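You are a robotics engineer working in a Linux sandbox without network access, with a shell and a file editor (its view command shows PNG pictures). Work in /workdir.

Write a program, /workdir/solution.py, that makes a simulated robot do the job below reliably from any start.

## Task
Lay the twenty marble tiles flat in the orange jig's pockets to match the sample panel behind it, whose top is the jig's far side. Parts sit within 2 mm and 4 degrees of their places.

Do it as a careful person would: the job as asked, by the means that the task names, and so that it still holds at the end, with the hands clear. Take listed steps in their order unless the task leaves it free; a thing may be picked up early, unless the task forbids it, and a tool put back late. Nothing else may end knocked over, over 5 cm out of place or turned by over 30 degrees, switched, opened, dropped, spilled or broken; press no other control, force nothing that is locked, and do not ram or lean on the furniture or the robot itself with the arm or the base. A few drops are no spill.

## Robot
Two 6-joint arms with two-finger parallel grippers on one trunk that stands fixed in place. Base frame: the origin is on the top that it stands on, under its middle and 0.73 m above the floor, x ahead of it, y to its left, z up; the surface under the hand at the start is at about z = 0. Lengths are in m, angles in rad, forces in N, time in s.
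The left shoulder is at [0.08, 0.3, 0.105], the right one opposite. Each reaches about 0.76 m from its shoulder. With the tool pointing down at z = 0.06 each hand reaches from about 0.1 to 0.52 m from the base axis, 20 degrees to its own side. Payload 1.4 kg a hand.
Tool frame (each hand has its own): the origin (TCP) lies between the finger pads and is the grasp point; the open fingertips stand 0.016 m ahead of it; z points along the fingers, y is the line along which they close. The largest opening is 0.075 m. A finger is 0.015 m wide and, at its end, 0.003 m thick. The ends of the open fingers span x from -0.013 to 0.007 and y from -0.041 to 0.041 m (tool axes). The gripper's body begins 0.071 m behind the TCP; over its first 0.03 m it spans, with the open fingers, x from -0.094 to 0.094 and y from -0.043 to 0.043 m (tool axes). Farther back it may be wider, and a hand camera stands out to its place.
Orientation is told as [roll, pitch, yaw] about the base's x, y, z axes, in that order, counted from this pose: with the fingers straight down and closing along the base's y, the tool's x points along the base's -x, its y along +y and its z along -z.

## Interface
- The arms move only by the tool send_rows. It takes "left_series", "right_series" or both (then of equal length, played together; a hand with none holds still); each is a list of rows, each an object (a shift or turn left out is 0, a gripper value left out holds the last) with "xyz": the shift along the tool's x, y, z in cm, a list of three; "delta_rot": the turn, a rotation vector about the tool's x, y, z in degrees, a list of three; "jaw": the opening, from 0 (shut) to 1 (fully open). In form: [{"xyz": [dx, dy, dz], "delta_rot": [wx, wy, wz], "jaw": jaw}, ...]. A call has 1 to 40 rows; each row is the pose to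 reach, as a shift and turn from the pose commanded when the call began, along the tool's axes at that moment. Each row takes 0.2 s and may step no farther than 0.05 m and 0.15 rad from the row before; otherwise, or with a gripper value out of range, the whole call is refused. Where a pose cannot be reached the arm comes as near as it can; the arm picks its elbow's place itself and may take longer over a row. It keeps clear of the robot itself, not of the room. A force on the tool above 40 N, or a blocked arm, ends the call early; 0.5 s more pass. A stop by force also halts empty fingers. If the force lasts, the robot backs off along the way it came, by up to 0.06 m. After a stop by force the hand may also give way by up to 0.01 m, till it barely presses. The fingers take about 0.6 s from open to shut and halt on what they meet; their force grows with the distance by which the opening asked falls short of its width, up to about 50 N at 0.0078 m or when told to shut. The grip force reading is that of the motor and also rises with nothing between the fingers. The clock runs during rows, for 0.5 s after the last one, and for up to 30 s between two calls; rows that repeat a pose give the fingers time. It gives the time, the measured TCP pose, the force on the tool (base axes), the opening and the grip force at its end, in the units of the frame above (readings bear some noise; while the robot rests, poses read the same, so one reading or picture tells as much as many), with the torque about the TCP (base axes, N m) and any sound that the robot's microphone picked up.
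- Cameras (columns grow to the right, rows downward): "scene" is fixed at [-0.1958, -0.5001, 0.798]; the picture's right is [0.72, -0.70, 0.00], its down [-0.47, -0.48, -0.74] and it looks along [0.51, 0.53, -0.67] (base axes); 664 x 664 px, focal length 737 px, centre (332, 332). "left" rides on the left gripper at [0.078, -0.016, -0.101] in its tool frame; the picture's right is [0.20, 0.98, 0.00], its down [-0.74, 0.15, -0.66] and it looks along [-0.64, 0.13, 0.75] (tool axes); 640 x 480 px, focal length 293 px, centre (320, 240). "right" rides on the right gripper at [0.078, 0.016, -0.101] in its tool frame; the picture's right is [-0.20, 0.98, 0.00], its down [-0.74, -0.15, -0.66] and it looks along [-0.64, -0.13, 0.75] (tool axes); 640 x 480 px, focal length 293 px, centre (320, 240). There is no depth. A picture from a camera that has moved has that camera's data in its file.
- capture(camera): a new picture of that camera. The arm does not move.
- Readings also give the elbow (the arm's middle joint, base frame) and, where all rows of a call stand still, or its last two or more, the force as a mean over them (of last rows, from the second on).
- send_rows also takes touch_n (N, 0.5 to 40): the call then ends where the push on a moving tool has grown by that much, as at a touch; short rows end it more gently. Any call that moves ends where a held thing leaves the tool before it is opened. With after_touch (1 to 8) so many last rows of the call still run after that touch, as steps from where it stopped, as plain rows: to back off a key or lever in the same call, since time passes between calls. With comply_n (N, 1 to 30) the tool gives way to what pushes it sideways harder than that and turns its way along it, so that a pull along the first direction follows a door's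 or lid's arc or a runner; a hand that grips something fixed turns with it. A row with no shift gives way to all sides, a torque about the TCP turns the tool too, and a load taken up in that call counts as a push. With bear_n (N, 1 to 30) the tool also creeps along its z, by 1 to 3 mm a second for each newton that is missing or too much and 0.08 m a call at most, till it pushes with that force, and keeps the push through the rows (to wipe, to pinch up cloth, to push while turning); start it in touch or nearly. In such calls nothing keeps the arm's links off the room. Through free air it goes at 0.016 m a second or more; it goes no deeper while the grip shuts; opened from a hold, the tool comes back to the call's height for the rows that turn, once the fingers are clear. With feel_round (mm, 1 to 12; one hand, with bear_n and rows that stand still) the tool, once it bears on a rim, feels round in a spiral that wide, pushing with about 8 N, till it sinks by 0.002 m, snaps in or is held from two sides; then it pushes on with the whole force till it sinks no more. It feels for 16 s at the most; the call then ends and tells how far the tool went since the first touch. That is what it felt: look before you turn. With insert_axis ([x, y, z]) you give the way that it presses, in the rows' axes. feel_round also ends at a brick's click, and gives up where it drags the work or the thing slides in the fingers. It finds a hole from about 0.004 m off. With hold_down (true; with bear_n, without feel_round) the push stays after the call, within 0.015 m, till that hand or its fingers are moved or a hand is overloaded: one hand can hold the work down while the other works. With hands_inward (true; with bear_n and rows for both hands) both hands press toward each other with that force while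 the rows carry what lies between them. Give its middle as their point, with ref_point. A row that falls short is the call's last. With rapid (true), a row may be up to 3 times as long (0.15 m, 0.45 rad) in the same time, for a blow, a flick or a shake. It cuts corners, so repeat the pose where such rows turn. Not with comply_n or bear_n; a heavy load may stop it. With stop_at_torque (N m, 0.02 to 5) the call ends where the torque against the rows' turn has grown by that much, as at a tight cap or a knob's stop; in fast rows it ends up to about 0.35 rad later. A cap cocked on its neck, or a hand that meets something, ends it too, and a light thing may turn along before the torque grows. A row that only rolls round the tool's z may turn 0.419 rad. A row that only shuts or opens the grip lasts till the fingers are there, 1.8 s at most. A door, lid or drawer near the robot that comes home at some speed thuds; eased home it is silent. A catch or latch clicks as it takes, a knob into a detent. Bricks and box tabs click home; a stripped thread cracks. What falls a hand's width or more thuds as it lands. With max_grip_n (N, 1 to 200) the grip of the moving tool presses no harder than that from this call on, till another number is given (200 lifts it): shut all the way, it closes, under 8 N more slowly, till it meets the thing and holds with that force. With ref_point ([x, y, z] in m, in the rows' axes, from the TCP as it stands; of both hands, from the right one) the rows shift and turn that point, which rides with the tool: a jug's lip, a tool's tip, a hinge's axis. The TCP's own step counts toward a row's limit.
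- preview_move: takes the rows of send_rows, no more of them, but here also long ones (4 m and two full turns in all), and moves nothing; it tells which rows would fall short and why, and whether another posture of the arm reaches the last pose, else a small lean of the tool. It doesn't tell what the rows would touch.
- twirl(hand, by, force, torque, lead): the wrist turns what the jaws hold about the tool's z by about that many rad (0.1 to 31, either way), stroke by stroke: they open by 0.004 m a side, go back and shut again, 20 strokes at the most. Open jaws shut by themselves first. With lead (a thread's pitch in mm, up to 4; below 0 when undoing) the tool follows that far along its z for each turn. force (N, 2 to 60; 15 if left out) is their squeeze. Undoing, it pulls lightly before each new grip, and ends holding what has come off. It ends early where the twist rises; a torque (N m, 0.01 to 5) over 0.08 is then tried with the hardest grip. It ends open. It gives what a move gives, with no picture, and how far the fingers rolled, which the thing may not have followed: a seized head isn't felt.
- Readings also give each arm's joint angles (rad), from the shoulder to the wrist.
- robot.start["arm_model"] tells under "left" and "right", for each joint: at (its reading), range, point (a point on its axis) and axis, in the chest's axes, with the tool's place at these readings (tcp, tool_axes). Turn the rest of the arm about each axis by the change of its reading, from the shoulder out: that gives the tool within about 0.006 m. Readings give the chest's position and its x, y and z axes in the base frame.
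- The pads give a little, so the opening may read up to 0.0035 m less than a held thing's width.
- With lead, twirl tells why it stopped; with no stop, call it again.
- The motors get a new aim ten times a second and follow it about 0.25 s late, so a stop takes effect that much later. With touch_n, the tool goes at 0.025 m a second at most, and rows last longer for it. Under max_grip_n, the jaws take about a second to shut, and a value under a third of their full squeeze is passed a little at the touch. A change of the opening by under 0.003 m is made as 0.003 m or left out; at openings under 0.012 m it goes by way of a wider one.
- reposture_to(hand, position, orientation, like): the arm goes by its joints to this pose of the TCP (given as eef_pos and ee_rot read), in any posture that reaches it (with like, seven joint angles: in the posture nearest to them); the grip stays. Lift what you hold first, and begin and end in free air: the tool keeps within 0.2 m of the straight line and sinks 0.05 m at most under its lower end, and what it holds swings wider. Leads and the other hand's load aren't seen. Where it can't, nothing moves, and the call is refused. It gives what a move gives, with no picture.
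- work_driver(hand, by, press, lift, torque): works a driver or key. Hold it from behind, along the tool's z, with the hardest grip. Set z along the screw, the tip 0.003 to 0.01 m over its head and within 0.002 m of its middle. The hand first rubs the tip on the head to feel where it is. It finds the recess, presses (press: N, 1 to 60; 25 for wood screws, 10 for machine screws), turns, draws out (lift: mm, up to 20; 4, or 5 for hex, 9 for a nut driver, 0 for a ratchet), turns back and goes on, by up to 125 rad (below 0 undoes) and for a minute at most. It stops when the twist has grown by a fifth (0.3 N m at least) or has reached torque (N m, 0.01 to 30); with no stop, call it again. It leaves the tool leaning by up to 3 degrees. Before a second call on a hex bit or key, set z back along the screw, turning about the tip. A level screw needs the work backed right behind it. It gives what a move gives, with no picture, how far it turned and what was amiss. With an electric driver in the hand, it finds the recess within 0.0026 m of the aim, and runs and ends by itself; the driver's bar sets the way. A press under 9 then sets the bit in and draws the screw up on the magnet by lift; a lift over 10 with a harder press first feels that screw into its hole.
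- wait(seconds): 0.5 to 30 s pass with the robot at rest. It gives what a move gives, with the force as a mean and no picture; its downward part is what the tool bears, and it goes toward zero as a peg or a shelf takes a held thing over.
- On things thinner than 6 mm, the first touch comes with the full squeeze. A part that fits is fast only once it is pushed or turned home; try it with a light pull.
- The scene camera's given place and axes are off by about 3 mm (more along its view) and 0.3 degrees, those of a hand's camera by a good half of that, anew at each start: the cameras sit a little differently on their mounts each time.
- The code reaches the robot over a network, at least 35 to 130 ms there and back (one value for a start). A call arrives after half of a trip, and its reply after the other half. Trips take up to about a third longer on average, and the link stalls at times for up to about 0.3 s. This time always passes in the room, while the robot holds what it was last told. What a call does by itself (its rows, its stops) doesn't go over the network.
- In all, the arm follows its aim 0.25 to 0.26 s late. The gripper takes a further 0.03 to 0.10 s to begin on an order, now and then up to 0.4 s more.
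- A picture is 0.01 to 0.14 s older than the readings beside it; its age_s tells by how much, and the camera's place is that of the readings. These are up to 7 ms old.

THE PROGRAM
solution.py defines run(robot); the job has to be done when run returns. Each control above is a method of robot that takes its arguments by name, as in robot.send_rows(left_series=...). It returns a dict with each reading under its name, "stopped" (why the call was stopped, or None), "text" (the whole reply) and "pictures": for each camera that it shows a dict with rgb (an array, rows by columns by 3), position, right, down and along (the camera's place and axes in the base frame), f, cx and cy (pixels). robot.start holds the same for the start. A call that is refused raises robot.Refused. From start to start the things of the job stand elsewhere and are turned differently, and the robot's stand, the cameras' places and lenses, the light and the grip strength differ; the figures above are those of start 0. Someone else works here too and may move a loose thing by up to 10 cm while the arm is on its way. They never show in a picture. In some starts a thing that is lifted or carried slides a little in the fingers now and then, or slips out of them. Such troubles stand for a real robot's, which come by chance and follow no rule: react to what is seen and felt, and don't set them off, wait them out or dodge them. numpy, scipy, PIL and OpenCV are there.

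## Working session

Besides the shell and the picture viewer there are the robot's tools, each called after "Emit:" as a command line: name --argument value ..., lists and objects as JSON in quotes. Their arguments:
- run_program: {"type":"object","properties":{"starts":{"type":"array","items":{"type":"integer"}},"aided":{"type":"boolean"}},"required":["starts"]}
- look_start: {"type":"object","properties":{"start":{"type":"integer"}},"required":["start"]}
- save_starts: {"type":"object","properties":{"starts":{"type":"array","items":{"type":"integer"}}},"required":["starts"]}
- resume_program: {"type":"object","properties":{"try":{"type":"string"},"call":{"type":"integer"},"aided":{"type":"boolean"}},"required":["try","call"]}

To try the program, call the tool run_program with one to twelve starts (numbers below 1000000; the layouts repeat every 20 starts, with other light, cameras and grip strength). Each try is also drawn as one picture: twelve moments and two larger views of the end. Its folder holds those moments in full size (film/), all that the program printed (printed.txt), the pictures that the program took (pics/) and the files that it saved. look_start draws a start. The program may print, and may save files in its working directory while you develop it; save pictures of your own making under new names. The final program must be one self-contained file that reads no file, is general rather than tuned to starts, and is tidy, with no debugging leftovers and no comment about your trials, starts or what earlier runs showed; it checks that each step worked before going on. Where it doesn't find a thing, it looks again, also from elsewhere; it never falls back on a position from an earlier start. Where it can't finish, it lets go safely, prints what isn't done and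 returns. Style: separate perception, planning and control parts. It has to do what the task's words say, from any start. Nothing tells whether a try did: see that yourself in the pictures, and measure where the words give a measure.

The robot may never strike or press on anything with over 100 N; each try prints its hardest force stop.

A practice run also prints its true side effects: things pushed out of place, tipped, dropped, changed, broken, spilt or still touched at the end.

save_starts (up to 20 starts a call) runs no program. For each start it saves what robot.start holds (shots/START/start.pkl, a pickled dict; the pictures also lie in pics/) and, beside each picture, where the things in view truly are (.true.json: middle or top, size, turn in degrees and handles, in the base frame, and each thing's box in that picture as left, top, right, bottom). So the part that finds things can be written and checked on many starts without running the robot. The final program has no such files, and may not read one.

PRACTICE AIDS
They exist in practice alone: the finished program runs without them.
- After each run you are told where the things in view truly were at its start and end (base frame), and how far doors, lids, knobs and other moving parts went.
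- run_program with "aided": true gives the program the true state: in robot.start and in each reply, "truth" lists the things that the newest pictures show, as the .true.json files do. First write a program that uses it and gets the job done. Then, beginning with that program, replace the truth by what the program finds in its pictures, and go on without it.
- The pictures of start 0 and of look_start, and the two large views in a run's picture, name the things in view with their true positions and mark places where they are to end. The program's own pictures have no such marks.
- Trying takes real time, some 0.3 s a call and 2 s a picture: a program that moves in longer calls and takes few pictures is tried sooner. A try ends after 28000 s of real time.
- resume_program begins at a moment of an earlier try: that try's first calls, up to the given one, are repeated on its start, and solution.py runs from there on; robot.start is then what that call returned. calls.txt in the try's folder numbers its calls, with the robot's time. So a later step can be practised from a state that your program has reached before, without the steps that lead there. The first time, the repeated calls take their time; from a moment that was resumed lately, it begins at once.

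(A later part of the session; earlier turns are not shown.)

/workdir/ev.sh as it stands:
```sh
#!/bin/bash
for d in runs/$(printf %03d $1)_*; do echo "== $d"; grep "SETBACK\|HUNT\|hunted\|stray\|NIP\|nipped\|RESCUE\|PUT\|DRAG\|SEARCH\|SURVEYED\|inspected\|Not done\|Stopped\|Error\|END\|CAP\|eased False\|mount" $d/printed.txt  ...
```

```bash
cd /workdir; ls; ls parts; wc -l parts/*.py; ./ev.sh 22
```

```text
colst.py
dev.py
ed1.py
ed2.py
ed3.py
ed4.py
ev.sh
ex1.py
exbase.py
fin.py
fit004.pkl
jerr.py
jig0.py
jig1.py
jig2.py
kin.py
kin0.py
old
parts
pics
plot0.py
rect.py
runs
shots
showlog.py
solution.py
start0
sub.py
t1.py
t10.py
t11.py
t12.py
t13.py
t14.py
t15.py
t16.py
t17.py
t18.py
t19.py
t2.py
t20.py
t21.py
t22.py
t23.py
t24.py
t25.py
t26.py
t27.py
t28.py
t29.py
t3.py
t30.py
t31.py
t32.py
t33.py
t34.py
t35.py
t36.py
t37.py
t38.py
t39.py
t4.py
t40.py
t41.py
t42.py
t43.py
t44.py
t45.py
t46.py
t47.py
t48.py
t49.py
t5.py
t50.py
t6.py
t7.py
t8.py
t9.py
tips.py
tips2.py
v
a_head.py
a_kin.py
b_percept.py
b_psearch.py
b_qjig.py
c_calib.py
d_bench.py
e_plan.py
f_control.py
g_job.py
z_dev.py
zz_stress.py
   215 parts/a_head.py
   108 parts/a_kin.py
   463 parts/b_percept.py
   220 parts/b_psearch.py
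   101 parts/b_qjig.py
    95 parts/c_calib.py
   204 parts/d_bench.py
   328 parts/e_plan.py
   165 parts/f_control.py
   488 parts/g_job.py
    79 parts/z_dev.py
    16 parts/zz_stress.py
  2482 total
== runs/022_start26
[0 0s]    mount left 0.78 [0.6, 0.4, 2.6, -0.0, -0.0, -0.0]
[0 0s]    mount right 0.84 [4.5, 0.7, -4.3, 0.0, -0.0, -0.0]
[5 15s]    mount right 0.84 [4.5, 0.7, -4.3, 0.0, -0.0, -0.0]
[10 30s]    mount left 0.87 [0.5, 0.5, 2.9, 0.0, -0.0, 0.0]
[12 31s] SURVEYED [0.35 0.05] -0.1 wwwwrggggyggggywwwwr 17
[456 703s]   eased False [2.5, 2.0, 5.6, 0.6, -0.5, 0.1]
[466 728s] SETBACK the left hand fell short
[468 732s] SETBACK there is no room to take a green tile this way
[541 843s] PUT red [27, 27, 15] [0.395, 0.209, 0.008] yaw 0 tilt 0
[566 878s] DRAG right yellow [27, 27, 15] [0.605, -0.128, 0.008] yaw 72 tilt 0 [0.   0.06 0.  ] tilt 35 tip [  3. -26.]
[614 952s]   eased False [1.1, 2.7, 4.8, 0.8, -0.3, 0.2]
[633 1002s]   inspected 6 7 7 6 5 10 5 9 7 7 9 5 5 5 3 7 11 6 7 9
[634 1010s] END cpu 154
== runs/022_start33
[0 0s]    mount left 0.85 [0.7, 0.7, 1.2, -0.0, -0.0, 0.0]
[0 0s]    mount right 0.9 [0.6, 0.6, -2.2, 0.0, -0.0, -0.0]
[5 16s]    mount right 0.9 [0.6, 0.6, -2.2, 0.0, -0.0, -0.0]
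[11 31s]    mount left 0.85 [0.7, 0.7, 1.2, -0.0, -0.0, 0.0]
[13 33s] SURVEYED [0.35 0.05] 0.06 wwwwrggggyggggywwwwr 16
[24 54s] SETBACK a white tile slipped out of the fingers
[26 57s] HUNT white [57, 27, 15] [0.223, 0.227, 0.041] yaw 93 tilt 0 0.075
[28 59s]   hunted True
[164 286s]   eased False [1.7, -1.0, 4.4, -0.1, -0.2, -0.3]
[169 296s]   eased False [1.7, -1.4, 4.6, -0.4, -0.5, -0.1]
[180 309s] NIP [] green [57, 27, 15] [0.33, 0.083, 0.016] yaw 90 tilt 0 -3.7 [-0.3, -0.0, 2.4, -0.0, 10.6, -0.0]
[192 324s]   nipped 0.3 [False] [0.4, -0.4, 0.0, 0.0, 0.0, 0.0]
[398 645s] NIP [] white [57, 27, 15] [0.27, 0.023, 0.016] yaw 90 tilt 0 -5.8 [-0.0, 1.9, 2.6, 4.9, 0.0, 0.0]
[411 667s]   nipped 2.4 [True] [0.4, -0.8, 0.0, 0.0, 0.0, 0.0]
[462 748s] SETBACK the left hand fell short
[505 815s] SETBACK a yellow tile slipped out of the fingers
[506 817s] HUNT yellow [27, 27, 15] [0.234, -0.272, 0.044] yaw 6 tilt 0 0.075
[509 821s]   hunted True
[536 864s]   eased False [0.8, 1.9, 4.6, 0.3, -0.7, 0.1]
[571 922s] SETBACK the left hand fell short
[572 924s] SETBACK stopped in row 3 (left hand): the arm was blocked (arm near the robot's body); the commanded pose is now the measured one
[575 934s] SETBACK there is no room to take a white tile this way
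[590 964s] PUT white [57, 27, 15] [0.307, -0.107, 0.007] yaw -40 tilt 0
[642 1050s]   inspected 10 11 5 7 3 6 7 6 5 3 6 9 5 13 7 11 10 5 7 4
[643 1055s] END cpu 136
== runs/022_start35
[0 0s]    mount left 0.75 [-2.8, -0.3, 2.1, -0.0, -0.0, 0.0]
[0 0s]    mount right 0.86 [-3.0, -2.0, 1.5, 0.0, -0.0, -0.0]
[5 15s]    mount right 0.86 [-3.0, -2.0, 1.5, 0.0, -0.0, -0.0]
[10 28s]    mount left 0.75 [-2.8, -0.3, 2.1, -0.0, -0.0, 0.0]
[12 30s] SURVEYED [0.35 0.05] -0.37 wwwwrggggyggggywwwwr 18
[301 485s] NIP [] white [57, 27, 15] [0.407, 0.123, 0.015] yaw 0 tilt 0 -5.2 [1.1, -0.0, 2.6, -0.0, -4.9, 0.0]
[312 498s]   nipped 1.1 [True] [-0.4, 0.4, 0.0, 0.0, 0.0, 0.0]
[532 841s]   inspected 7 8 6 6 5 7 8 7 7 6 6 8 6 7 6 9 12 7 6 5
[533 848s] END cpu 127
== runs/022_start36
[0 0s]    mount left 0.71 [4.0, -2.3, -1.4, -0.0, -0.0, 0.0]
[0 0s]    mount right 0.84 [3.8, -0.0, -5.5, -0.1, -0.0, 0.1]
[5 16s]    mount right 0.91 [4.0, 0.0, -5.6, -0.1, -0.1, 0.1]
[11 31s]    mount left 0.82 [4.0, -2.2, -1.3, 0.0, -0.0, 0.0]
[13 32s] SURVEYED [0.34 0.05] 0.42 wwwwrggggyggggywwwwr 17
[75 140s] SETBACK a green tile isn't where it was
[216 342s] NIP [] green [57, 27, 15] [0.354, 0.021, 0.016] yaw 90 tilt 0 -3.1 [-1.0, -0.4, 2.6, -0.1, 11.5, -0.0]
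[227 357s]   nipped 1.8 [False] [0.4, 0.0, 0.0, 0.0, 0.0, 0.0]
[269 426s] SETBACK a green tile slipped out of the fingers
[270 428s] HUNT green [57, 27, 15] [0.317, 0.139, 0.047] yaw 6 tilt 0 0.075
[274 441s]   hunted True
[362 562s] HUNT red [27, 27, 15] [0.295, 0.005, 0.016] yaw 0 tilt 0 0.075
[366 575s]    stray 2 ('red [27, 27, 15] [0.295, 0.011, 0.018] yaw 0 tilt 11', np.float64(0.24)) cpu 2.3
[366 575s]   hunted True
[366 575s] RESCUE left red [27, 27, 15] [0.295, 0.011, 0.018] yaw 0 tilt 11 w 27 tip [295.0, 11.0, 18.0] tilt 0
[380 612s] PUT red [27, 27, 15] [0.18, 0.011, 0.008] yaw -160 tilt 0
[381 614s] HUNT red [27, 27, 15] [0.18, 0.011, 0.008] yaw -160 tilt 0 0.075
[383 616s]   hunted True
[385 619s] NIP [False] green [57, 27, 15] [0.354, 0.021, 0.016] yaw 90 tilt 0 -2.7 [-1.0, -0.0, 2.6, -0.1, 11.5, -0.0]
[396 638s]   nipped -0.6 [False, True] [-0.7, -1.0, 2.7, -5.4, 0.5, -1.2]
[436 704s] SETBACK a yellow tile slipped out of the fingers
[437 706s] HUNT yellow [27, 27, 15] [0.338, 0.238, 0.045] yaw 33 tilt 0 0.075
[440 711s]   hunted True
[526 842s] SETBACK a white tile slipped out of the fingers
[527 844s] HUNT white [57, 27, 15] [0.289, -0.222, 0.046] yaw 61 tilt 0 0.075
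[529 847s]   hunted True
[598 966s] SETBACK the fingers didn't get hold of a white tile
[619 999s]   eased False [2.6, -2.1, 5.7, -0.3, -0.6, 0.0]
[624 1010s]   eased False [2.9, -2.0, 6.0, -0.4, -0.8, -0.0]
[629 1021s]   eased False [3.1, -1.1, 5.4, -0.2, -0.6, 0.0]
[633 1025s] NIP [] white [57, 27, 15] [0.414, 0.081, 0.016] yaw 90 tilt 0 -4.5 [1.7, 3.5, 5.0, 0.0, 0.0, -1.2]
[644 1040s]   nipped 1.5 [False] [0.0, -0.4, 0.0, 0.0, 0.0, 0.0]
[644 1040s] DRAG left green [57, 27, 15] [0.144, 0.314, 0.008] yaw 116 tilt 0 [-0.06  0.    0.  ] tilt 25 tip [2. 7.]
[649 1054s] SETBACK the left hand fell short
[649 1054s] DRAG right green [57, 27, 15] [0.143, 0.315, 0.007] yaw 116 tilt 0 [-0.   -0.06  0.  ] tilt 60 tip [ 6. 29.]
[653 1071s] SETBACK the right hand fell short
[653 1071s] DRAG left green [57, 27, 15] [0.143, 0.315, 0.007] yaw 116 tilt 0 [-0.06  0.    0.  ] tilt 45 tip [33. 11.]
[666 1104s] SETBACK there is no room to take a green tile this way
[681 1134s] PUT green [57, 27, 15] [0.422, -0.109, 0.007] yaw 160 tilt 0
[720 1188s] DRAG right yellow [27, 27, 15] [0.667, -0.115, 0.008] yaw 15 tilt 0 [-0.06  0.    0.  ] tilt 45 tip [7. 1.]
[730 1209s] SEARCH []
[732 1216s] DRAG right yellow [27, 27, 15] [0.667, -0.113, 0.008] yaw 16 tilt 0 [-0.06  0.    0.  ] tilt 45 tip [7. 1.]
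[741 1238s] SEARCH []
[743 1245s] DRAG right yellow [27, 27, 15] [0.668, -0.114, 0.008] yaw 16 tilt 0 [-0.06  0.    0.  ] tilt 45 tip [7. 1.]
[754 1267s] SEARCH []
[756 1274s] DRAG right yellow [27, 27, 15] [0.668, -0.114, 0.008] yaw 16 tilt 0 [-0.06  0.    0.  ] tilt 45 tip [7. 1.]
[766 1297s] SETBACK a yellow tile didn't slide
[766 1297s] DRAG right yellow [27, 27, 15] [0.659, -0.117, 0.007] yaw 16 tilt 0 [-0.06  0.    0.  ] tilt 45 tip [24.  1.]
[793 1345s] PUT yellow [27, 27, 15] [0.381, -0.109, 0.008] yaw 120 tilt 0
[830 1438s]   inspected 7 8 5 8 3 6 7 7 5 7 9 5 5 8 6 7 6 7 6 5
[832 1449s] END cpu 207
== runs/022_start37
[0 0s]    mount left 0.77 [-1.0, -0.9, 0.2, 0.1, -0.0, -0.1]
[0 0s]    mount right 0.82 [1.0, -0.8, -0.5, -0.0, -0.0, -0.0]
[5 12s]    mount right 0.82 [1.0, -0.8, -0.5, -0.0, -0.0, -0.0]
[10 22s]    mount left 0.77 [-1.0, -0.9, 0.2, 0.1, -0.0, -0.1]
[12 24s] SURVEYED [ 0.35 -0.  ] 0.07 wwwwrggggyggggywwwwr 15
[260 415s] SETBACK the left hand fell short
[516 784s]   eased False [0.0, 2.5, 6.5, 0.7, -0.2, 0.4]
[565 854s]   eased False [0.6, -0.7, 5.8, -0.5, -0.4, 0.1]
[577 871s]   eased False [0.5, -1.2, 5.7, -0.2, -0.4, -0.1]
[582 882s]   eased False [1.0, -0.8, 5.8, -0.3, -0.5, -0.1]
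[586 886s] NIP [] white [57, 27, 15] [0.424, 0.028, 0.016] yaw 90 tilt 0 -5.1 [0.4, -2.8, 2.6, -5.4, -0.0, -0.0]
[597 901s]   nipped 3.5 [True] [-0.0, 0.4, 0.0, 0.0, 0.0, 0.0]
[616 938s] PUT yellow [27, 27, 15] [0.389, -0.162, 0.008] yaw 60 tilt 0
[666 1021s]   inspected 7 7 5 7 4 5 6 7 6 6 6 5 8 7 6 5 6 8 8 5
[667 1028s] END cpu 147
== runs/022_start38
[0 0s]    mount left 0.79 [1.1, -0.2, 2.1, -0.1, -0.0, 0.1]
[0 0s]    mount right 0.81 [0.4, -0.2, -0.9, -0.1, -0.0, 0.1]
[5 16s]    mount right 0.84 [0.7, -0.2, -1.2, 0.0, -0.1, -0.1]
[10 30s]    mount left 0.81 [1.2, -0.1, 2.1, -0.1, -0.0, 0.1]
[12 32s] SURVEYED [0.35 0.05] -0.02 wwwwrggggyggggywwwwr 16
[45 88s]   eased False [1.5, -3.2, 5.3, -0.6, -0.5, -0.1]
[52 100s]   eased False [0.7, -0.9, 4.8, -0.5, -0.4, -0.2]
[139 240s]   eased False [2.6, 0.1, 4.7, -0.2, -0.7, 0.0]
[248 411s]   eased False [2.3, -1.4, 5.0, -0.3, 0.1, -0.2]
[372 610s] SETBACK the left hand fell short
[384 637s] SETBACK a white tile slipped out of the fingers
[385 639s] SETBACK the right hand fell short
[385 639s] HUNT white [57, 27, 15] [0.382, -0.053, 0.047] yaw 86 tilt 0 0.075
[389 653s]    stray 2 ('white [57, 15, 27] [0.401, -0.083, 0.015] yaw 109 tilt 1', np.float64(0.69)) cpu 10.5
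[389 653s]   hunted True
[389 653s] RESCUE left white [57, 15, 27] [0.401, -0.083, 0.015] yaw 109 tilt 1 w 57 tip [401.0, -83.0, 21.0] tilt 20
[403 703s] PUT white [57, 27, 15] [0.489, 0.213, 0.015] yaw -80 tilt 136
[404 706s] HUNT white [57, 27, 15] [0.489, 0.213, 0.015] yaw -80 tilt 136 0.075
[406 711s]   hunted True
[627 1013s] SETBACK there is no room to take a red tile this way
[660 1054s] SETBACK a red tile slipped out of the fingers
[661 1056s] HUNT red [27, 27, 15] [0.189, 0.013, 0.016] yaw 40 tilt 0 0.075
[664 1063s]   hunted True
[695 1126s]   inspected 10 4 10 8 3 7 6 3 6 5 6 5 8 8 5 7 6 8 6 4
[696 1135s] END cpu 156
== runs/022_start39
[0 0s]    mount left 0.82 [-0.2, 0.8, 0.2, -0.1, -0.0, 0.1]
[0 0s]    mount right 0.79 [0.4, 1.0, 1.4, -0.1, -0.0, 0.0]
[5 14s]    mount right 0.9 [0.4, 0.9, 1.3, -0.1, -0.0, -0.1]
[10 30s]    mount left 0.82 [-0.2, 0.8, 0.2, -0.1, -0.0, 0.1]
[12 32s] SURVEYED [0.36 0.15] -0.12 wwwwrggggyggggywwwwr 19
[90 150s] NIP [] white [57, 27, 15] [0.422, 0.225, 0.016] yaw 0 tilt 0 -3.1 [1.1, -0.0, 2.6, -0.0, -4.9, 0.0]
[103 166s]   nipped 2.7 [True] [-0.4, 0.0, 0.0, 0.0, 0.0, 0.0]
[202 328s]   eased False [3.6, -2.2, 5.7, -0.5, -0.4, -0.3]
[218 345s] NIP [] green [57, 27, 15] [0.377, 0.12, 0.016] yaw 90 tilt 0 -8.8 [-0.4, 1.1, 2.6, 4.9, -0.0, 0.0]
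[229 360s]   nipped 2.0 [True] [0.4, -0.0, 0.0, 0.0, 0.0, 0.0]
[372 554s] SETBACK a white tile slipped out of the fingers
[373 556s] HUNT white [57, 27, 15] [0.291, -0.055, 0.045] yaw 120 tilt 0 0.075
[376 565s]   hunted True
[506 761s] SETBACK a red tile slipped out of the fingers
[507 764s] HUNT red [27, 27, 15] [0.259, -0.147, 0.036] yaw 57 tilt 0 0.075
[510 769s]   hunted True
[596 880s] SETBACK a red tile slipped out of the fingers
[597 883s] HUNT red [27, 27, 15] [0.498, 0.444, 0.045] yaw 56 tilt 1 0.075
[600 888s]   hunted True
[627 937s] NIP [] red [27, 27, 15] [0.407, 0.195, 0.016] yaw 0 tilt 0 -3.6 [0.4, 2.0, 2.6, 11.5, -0.0, 0.0]
[640 952s]   nipped 1.4 [False] [0.4, -0.8, 0.0, 0.0, 0.0, 0.0]
[653 983s] SETBACK the right camera's picture doesn't match the jig
[655 992s] SETBACK the right camera's picture doesn't match the jig
[661 1009s] PUT yellow [27, 27, 15] [0.321, -0.009, 0.007] yaw -40 tilt 0
[703 1086s]   inspected 8 5 6 10 4 6 8 5 8 5 7 5 8 5 5 7 9 8 14 7
[704 1095s] END cpu 157
== runs/022_start46
[0 0s]    mount left 0.77 [1.2, -0.3, -1.8, -0.0, -0.0, 0.0]
[0 0s]    mount right 0.94 [1.6, 0.8, -1.8, -0.1, -0.0, 0.0]
[11 26s]    mount right 0.94 [1.6, 0.8, -1.8, -0.1, -0.0, 0.0]
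[16 40s]    mount left 0.78 [1.2, -0.3, -1.6, 0.0, -0.1, -0.0]
[18 42s] SURVEYED [0.35 0.05] 0.14 wwwwrggggyggggywwwwr 15
[73 140s] SETBACK a white tile isn't where it was
[111 188s] NIP [] green [57, 27, 15] [0.321, 0.124, 0.016] yaw 0 tilt 0 -4.6 [-0.4, -2.0, 2.6, -11.5, -0.0, -0.0]
[121 202s]   nipped 0.2 [False] [-0.0, 0.4, 0.0, 0.0, 0.0, 1.2]
[227 360s]   eased False [1.6, -2.3, 5.2, -0.4, -0.3, -0.2]
[233 372s]   eased False [2.5, -0.8, 5.2, 0.0, -0.8, 0.3]
[365 582s] PUT white [57, 27, 15] [0.431, 0.209, 0.008] yaw 60 tilt 0
[514 785s] NIP [] green [57, 27, 15] [0.366, 0.019, 0.016] yaw 90 tilt 0 -3.1 [-1.7, 3.5, 5.0, 0.0, 0.0, -1.2]
[529 810s]   nipped -2.5 [False] [0.0, 2.8, 2.6, 5.4, 0.1, 1.2]
[529 810s] NIP [False] green [57, 27, 15] [0.366, 0.019, 0.016] yaw 90 tilt 0 -2.5 [0.0, 2.8, 2.6, 5.4, 0.1, 1.2]
[541 826s]   nipped 1.5 [False, True] [0.4, -0.4, 0.0, 0.0, 0.0, 0.0]
[640 997s] PUT yellow [27, 27, 15] [0.392, -0.11, 0.008] yaw -160 tilt 0
[683 1079s] SETBACK the left camera's picture doesn't match the jig
[690 1098s] PUT red [27, 27, 15] [0.392, 0.21, 0.007] yaw 20 tilt 0
[729 1159s]   inspected 8 9 10 6 3 4 9 6 6 3 6 4 6 12 4 10 12 5 8 5
[730 1165s] END cpu 172
```

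```bash
cd /workdir; cat parts/a_head.py parts/a_kin.py
```

```text
"""Lay twenty marble tiles in the jig's pockets so that they match the sample panel.

The file has four parts: geometry, perception, planning and control; run() ties them together.
Lengths are in m and angles in rad. Poses are 4 x 4 matrices in the robot's base frame.
"""
import copy
import functools
import itertools
from collections import namedtuple

import cv2
import numpy as np
from scipy.optimize import linear_sum_assignment
from scipy.spatial.transform import Rotation


# ======================================================================================
# Geometry
# ======================================================================================

MM = 0.001
DEG = np.pi / 180
SIDES = ("left", "right")


# ---- Poses ---------------------------------------------------------------------------

inverse = np.linalg.inv


def turn(vector):
    vector = np.asarray(vector, float)
    return Rotation.from_rotvec(vector.reshape(-1, 3)).as_matrix().reshape(vector.shape[:-1] + (3, 3))


def turn_x(angle):
    return turn(np.multiply.outer(angle, [1, 0, 0]))


def turn_y(angle):
    return turn(np.multiply.outer(angle, [0, 1, 0]))


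def turn_z(angle):
    return turn(np.multiply.outer(angle, [0, 0, 1]))


def make_pose(rotation=np.eye(3), position=(0, 0, 0)):
    pose = np.zeros(np.broadcast_shapes(np.shape(rotation)[:-2], np.shape(position)[:-1]) + (4, 4))
    pose[..., :3, :3], pose[..., :3, 3], pose[..., 3, 3] = rotation, position, 1
    return pose


def apply(pose, points):
    shift = pose[..., :3, 3] if np.ndim(points) == 1 else pose[..., None, :3, 3]
    return np.asarray(points) @ np.swapaxes(pose[..., :3, :3], -1, -2) + shift


def nudge(pose, step):
    """The pose shifted by step[:3] and turned about its own origin by step[3:]."""
    return make_pose(turn(step[..., 3:]) @ pose[..., :3, :3], pose[..., :3, 3] + step[..., :3])


def difference(goal, pose):
    """The step that nudges pose onto goal."""
    rotation = Rotation.from_matrix(goal[..., :3, :3] @ np.swapaxes(pose[..., :3, :3], -1, -2))
    return np.concatenate([goal[..., :3, 3] - pose[..., :3, 3], rotation.as_rotvec()], -1)


def carried_step(start, end):
    """The matrix that turns a nudge about one point into the same motion as a nudge about another."""
    matrix = np.eye(6)
    matrix[:3, 3:] = np.cross(np.eye(3), end - start).T
    return matrix


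def raised(pose, height):
    return make_pose(position=np.multiply.outer(height, [0, 0, 1])) @ pose


def yaw_of(pose):
    return np.arctan2(pose[..., 1, 0], pose[..., 0, 0])


def spread(*sigmas):
    """A covariance with these standard deviations."""
    return np.diag(np.square(sigmas))


def flat_spread(shift, yaw):
    """The covariance of a thing that is known to lie flat."""
    return spread(shift, shift, 0.03 * MM, 0.03 * DEG, 0.03 * DEG, yaw)


class Box:
    def __init__(self, pose, half):
        self.pose, self.half = pose, np.asarray(half)

    @staticmethod
    def between(frame, low, high):
        return Box(frame @ make_pose(position=np.add(low, high) / 2), np.subtract(high, low) / 2)

    @property
    def xy(self):
        return self.pose[:2, 3]

    def corners(self):
        return apply(self.pose, np.array(list(itertools.product((-1, 1), repeat=3))) * self.half)

    def distance(self, points):
        """Distance of points from the surface, below zero inside."""
        beyond = np.abs(apply(inverse(self.pose), points)) - self.half
        return np.linalg.norm(np.maximum(beyond, 0), axis=-1) + np.minimum(beyond.max(-1), 0)


# ---- Tiles, jig and workstation ------------------------------------------------------

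PITCH = 30 * MM
TILE_HEIGHT = 15 * MM
LONG = (57 * MM, 27 * MM, TILE_HEIGHT)
SQUARE = (27 * MM, 27 * MM, TILE_HEIGHT)
TILE_SIZES = {"white": LONG, "green": LONG, "red": SQUARE, "yellow": SQUARE}

FLOOR = 8 * MM
RIB_TOP = 13 * MM
LAID_TOP = FLOOR + TILE_HEIGHT
PLATE = np.array([[-100, -100], [110, -100], [110, 100], [-100, 100]]) * MM

# Pockets as (row, column, rows, columns); row 0 is the far side, column 0 the left one.
PINWHEEL = [(0, 0, 2, 1), (0, 1, 1, 2), (1, 2, 2, 1), (2, 0, 1, 2), (1, 1, 1, 1)]
POCKETS = [(r + top, c + left, h, w) for top in (0, 3) for left in (0, 3) for r, c, h, w in PINWHEEL]


class Tile(Box):
    """A tile: its colour, the pose of its middle and how well that is known.

    Its z is the axis nearest to upright, so a tile that stands on an edge has its size in another order.
    """

    def __init__(self, colour, pose, covariance=None, size=None):
        self.size = size or TILE_SIZES[colour]
        super().__init__(pose, np.array(self.size) / 2)
        self.colour, self.covariance = colour, covariance
        self.prior = pose, covariance
        self.match, self.support, self.seen = 0.0, 0.0, 0

    def moved_to(self, pose, covariance):
        return Tile(self.colour, pose, covariance, self.size)

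    @property
    def lies_flat(self):
        return self.size[2] == TILE_HEIGHT

    @property
    def is_stray(self):
        """Whether it lies otherwise than flat on the bench."""
        return self.pose[2, 3] > TILE_HEIGHT / 2 + MM

    def face_up(self):
        """The same tile with its size in the usual order, and its upper broad face as its top."""
        length, _, normal = self.pose[:3, np.argsort(-self.half, kind="stable")].T
        normal = np.copysign(1, normal[2]) * normal
        return Tile(self.colour, make_pose(np.c_[length, np.cross(normal, length), normal], self.pose[:3, 3]))

    @property
    def symmetry(self):
        return np.pi / 2 if self.half[0] == self.half[1] else np.pi

    def alike(self, pose):
        """All poses in which the tile fills the same space as in this one."""
        return pose @ make_pose(turn_z(np.arange(0, 1.99 * np.pi, self.symmetry)))


def pocket_pose(jig, pocket):
    """The pose of a tile that lies in this pocket."""
    row, column, rows, columns = pocket
    middle = [(3 - row - rows / 2) * PITCH, (3 - column - columns / 2) * PITCH, FLOOR + TILE_HEIGHT / 2]
    return jig @ make_pose(turn_z(np.pi / 2 if columns > rows else 0), middle)


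def rib_segments():
    """The middle lines of the ribs' tops in the jig's frame, cell by cell."""
    ends = set()
    for row, column, rows, columns in POCKETS:
        for r in range(row, row + rows):
            ends |= {((r, c), (r + 1, c)) for c in (column, column + columns)}
        for c in range(column, column + columns):
            ends |= {((r, c), (r, c + 1)) for r in (row, row + rows)}
    flat = (3 - np.array(sorted(ends))) * PITCH
    return np.concatenate([flat, np.full((len(flat), 2, 1), RIB_TOP)], axis=2)


RIBS = rib_segments()
PANEL_MIDDLE = np.array([0.254, 0, 0.12])


def over_jig(jig, xy, margin=0.0):
    local = (xy - jig[:2, 3]) @ jig[:2, :2]
    return np.all((local > PLATE.min(0) - margin) & (local < PLATE.max(0) + margin), axis=-1)


def jig_boxes(jig):
    """The bench, the jig's plate and the block that its ribs enclose."""
    return [Box.between(jig, (-2, -2, -0.05), (2, 2, 0)), Box.between(jig, (*PLATE.min(0), -0.05), (*PLATE.max(0), FLOOR)),
            Box.between(jig, RIBS.min((0, 1)) * [1, 1, 0], RIBS.max((0, 1)))]


def furniture(jig):
    """Keep-out boxes for what is built round the jig: sample panel and its foot, board, display stand, walls."""
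    return [Box.between(jig @ make_pose(turn_y(30 * DEG), (0.207, 0, 0)), (-0.018, -0.115, 0.01), (0.08, 0.115, 0.285)),
            Box.between(jig, (0.2, -0.115, -0.05), (0.37, 0.115, 0.014)),
            Box.between(jig @ make_pose(turn_y(28 * DEG), (0.173, 0, 0)), (0, -0.75, 0), (0.1, -0.285, 0.31)),
            Box.between(jig, (-0.115, -1.2, -0.05), (0.11, -0.378, 0.06)),
            Box.between(jig, (-1.0, 0.487, -0.1), (1.0, 1.0, 2.0)),
            Box.between(jig, (0.388, -2.0, -0.1), (1.0, 1.0, 2.0))]


# ---- The robot -----------------------------------------------------------------------

TOOL_DOWN = np.diag([-1.0, 1.0, -1.0])
TIP = 15.5 * MM
TIP_HALF_WIDTH = 5.8 * MM
MAX_OPENING = 75 * MM

ARM_BASES = {"left": np.array([0.06, 0.3, 0.105]), "right": np.array([0.06, -0.3, 0.105])}
OUTWARD = {"left": 1, "right": -1}
SHOULDER_OFFSET, UPPER_ARM, FOREARM, FOREARM_BEND, WRIST_LINK = 0.02, 0.264, 0.25224, 0.24017, 0.074
WRIST_IN_TOOL = np.array([-0.044, 0, -0.1662])
JOINT_RANGES = np.array([[-2.2, 2.2], [-1.536, 2.059], [0.5, 3.054], [-1.536, 1.536], [-1.536, 1.536], [-2.059, 2.059]])

BASE_PLATES = [Box(make_pose(position=base * [1, 1, 0]), (0.037, 0.101, 0.02)) for base in ARM_BASES.values()]
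# Spheres as (x, y, z, radius).
MAST = np.array([[0, 0, -0.01, 0.06], [0, 0, 0.05, 0.042]] + [[0.02 - 0.33 * z, 0, z, 0.03] for z in np.arange(0.1, 0.6, 0.05)])
GRIPPER = np.array([[-65, 30, -85, 26], [-65, -30, -85, 26], [-15, 30, -82, 24], [-15, -30, -82, 24], [82, 12, -106, 20],
                    [82, -12, -106, 20], [35, 0, -118, 20], [-44, 0, -120, 34], [-44, 0, -170, 34]]) * MM
GUARDED_HAND = np.array([[5, 41, -1, 16], [5, -41, -1, 16], [-19, 36, -22, 28], [-19, -36, -22, 28], [-1, 56, -58, 24],
                         [-1, -56, -58, 24], [-65, 48, -70, 34], [-65, -48, -70, 34], [89, 21, -126, 24]]) * MM


def other_side(side):
    return SIDES[side == "left"]


def joint_angles(side, pose):
    """The joint angles that give this tool pose, or that stretch the arm toward it."""
    wrist = apply(pose, WRIST_IN_TOOL) - ARM_BASES[side]
    swing = np.arctan2(wrist[..., 1], wrist[..., 0])
    rest = turn_z(-swing) @ pose[..., :3, :3] @ TOOL_DOWN
    lean, roll = np.arctan2(rest[..., 0, 2], rest[..., 2, 2]), -np.arcsin(np.clip(rest[..., 1, 2], -1, 1))
    twist = np.arctan2(rest[..., 1, 0], rest[..., 1, 1])
    out = np.hypot(wrist[..., 0], wrist[..., 1]) - SHOULDER_OFFSET + WRIST_LINK * np.sin(lean)
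    up = wrist[..., 2] + WRIST_LINK * np.cos(lean)
    span = np.clip(np.hypot(out, up), UPPER_ARM - FOREARM + MM, UPPER_ARM + FOREARM - 0.1 * MM)
    shoulder = np.arctan2(out, up) - np.arccos((UPPER_ARM ** 2 + span ** 2 - FOREARM ** 2) / (2 * UPPER_ARM * span))
    elbow = np.arccos((span ** 2 - UPPER_ARM ** 2 - FOREARM ** 2) / (2 * UPPER_ARM * FOREARM)) + FOREARM_BEND
    return np.stack([swing, shoulder, elbow, lean + np.pi - shoulder - elbow, roll, twist], -1)


def joint_axes(side, angles):
    """A point on each joint's axis, the axes, and the tool's pose at these joint angles."""
    swing, shoulder, elbow, wrist, roll, twist = np.moveaxis(angles, -1, 0)
    plane = turn_z(swing)
    lean = shoulder + elbow + wrist - np.pi
    upper, fore, down = ((plane @ turn_y(angle))[..., 2] for angle in (shoulder, shoulder + elbow - FOREARM_BEND, lean + np.pi))
    links = [0 * down, SHOULDER_OFFSET * plane[..., 0], UPPER_ARM * upper, FOREARM * fore, WRIST_LINK * down, 0 * down]
    points = ARM_BASES[side] + np.cumsum(np.stack(links, -2), axis=-2)
    rolled = plane @ turn_y(lean) @ turn_x(roll)
    rotation = rolled @ turn_z(twist) @ TOOL_DOWN
    axes = np.stack([plane[..., 2], plane[..., 1], plane[..., 1], plane[..., 1], rolled[..., 0], rolled[..., 2]], -2)
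    return points, axes, make_pose(rotation, points[..., 5, :] - rotation @ WRIST_IN_TOOL)


def joint_margin(angles):
    """How far the tightest joint is from its stop; below zero where the pose is out of reach."""
    return np.minimum(angles - JOINT_RANGES[:, 0], JOINT_RANGES[:, 1] - angles).min(-1)


def arm_spheres(side, pose):
    """Spheres round an arm at this tool pose: gripper and wrist first, upper arm and its post last."""
    points, axes, _ = joint_axes(side, joint_angles(side, pose))
    base, shoulder, elbow, pitch, wrist = np.moveaxis(points[..., :5, :], -2, 0)
    crook = elbow + 0.06 * np.cross(pitch - elbow, axes[..., 2, :]) / FOREARM
    parts = [(wrist + 0.052 * axes[..., 4, :], 0.038), (pitch, 0.042)]
    parts += [(crook + share * (pitch - crook), 0.036) for share in np.linspace(0, 0.8, 5)] + [(elbow, 0.052)]
    parts += [(shoulder + share * (elbow - shoulder), 0.04) for share in np.linspace(0.8, 0.2, 4)]
    parts += [(base, 0.048), (base - [0, 0, 0.06], 0.042)]
    centres = np.concatenate([apply(pose, GRIPPER[:, :3]), np.stack([centre for centre, _ in parts], -2)], -2)
    radii = np.r_[GRIPPER[:, 3], [radius for _, radius in parts]]
    return np.concatenate([centres, np.broadcast_to(radii[:, None], centres.shape[:-1] + (1,))], -1)


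HAND_SPHERES, UPPER_ARM_SPHERES, MOVING_SPHERES = slice(0, len(GRIPPER) + 1), slice(-6, None), slice(0, -2)


def sphere_gap(first, second):
    """The least gap between two sets of spheres."""
    between = np.linalg.norm(first[..., :, None, :3] - second[..., None, :, :3], axis=-1)
    return (between - first[..., :, None, 3] - second[..., None, :, 3]).min((-1, -2))


def base_gap(side, pose):
    """How far the hand stays from the zone round its own arm's base that the robot won't enter."""
    centres = apply(pose, GUARDED_HAND[:, :3] * [1, -OUTWARD[side], 1]) - ARM_BASES[side]
    foot = Box(make_pose(position=(0, 0, -0.105)), (0.002, 0.07, 0.047)).distance(centres) - 0.033
    return (np.minimum(foot, np.linalg.norm(centres, axis=-1) - 0.058) - GUARDED_HAND[:, 3]).min(-1)


def finger_sections(opening, side):
    """Cross-sections of one finger in the tool's frame, from its tip upward."""
    levels = [(15.6, -5.8, 6.6, 2.6, 2.6), (-11, -27.5, 6.8, 7.5, 5), (-48, -58, 8, 29, 12), (-71, -75, 10, 33, 20)]
    sections = np.array([[[far, 0, z], [near, 0, z], [near, thick, z], [far, thin, z]]
                         for z, far, near, thick, thin in levels]) * MM
    return (sections + [0, opening / 2, 0]) * [1, side, 1]


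def finger_points(opening):
    """Points on the outsides of both fingers in the tool's frame, closest together near the tips."""
    points = []
    for side in (-1, 1):
        tip, middle, root, _ = finger_sections(opening, side)
        for section in [*np.linspace(tip, middle, 5), (middle + root) / 2, root]:
            points += [section[:2], np.linspace(section[2], section[3], 4)]
    return np.concatenate(points)
```

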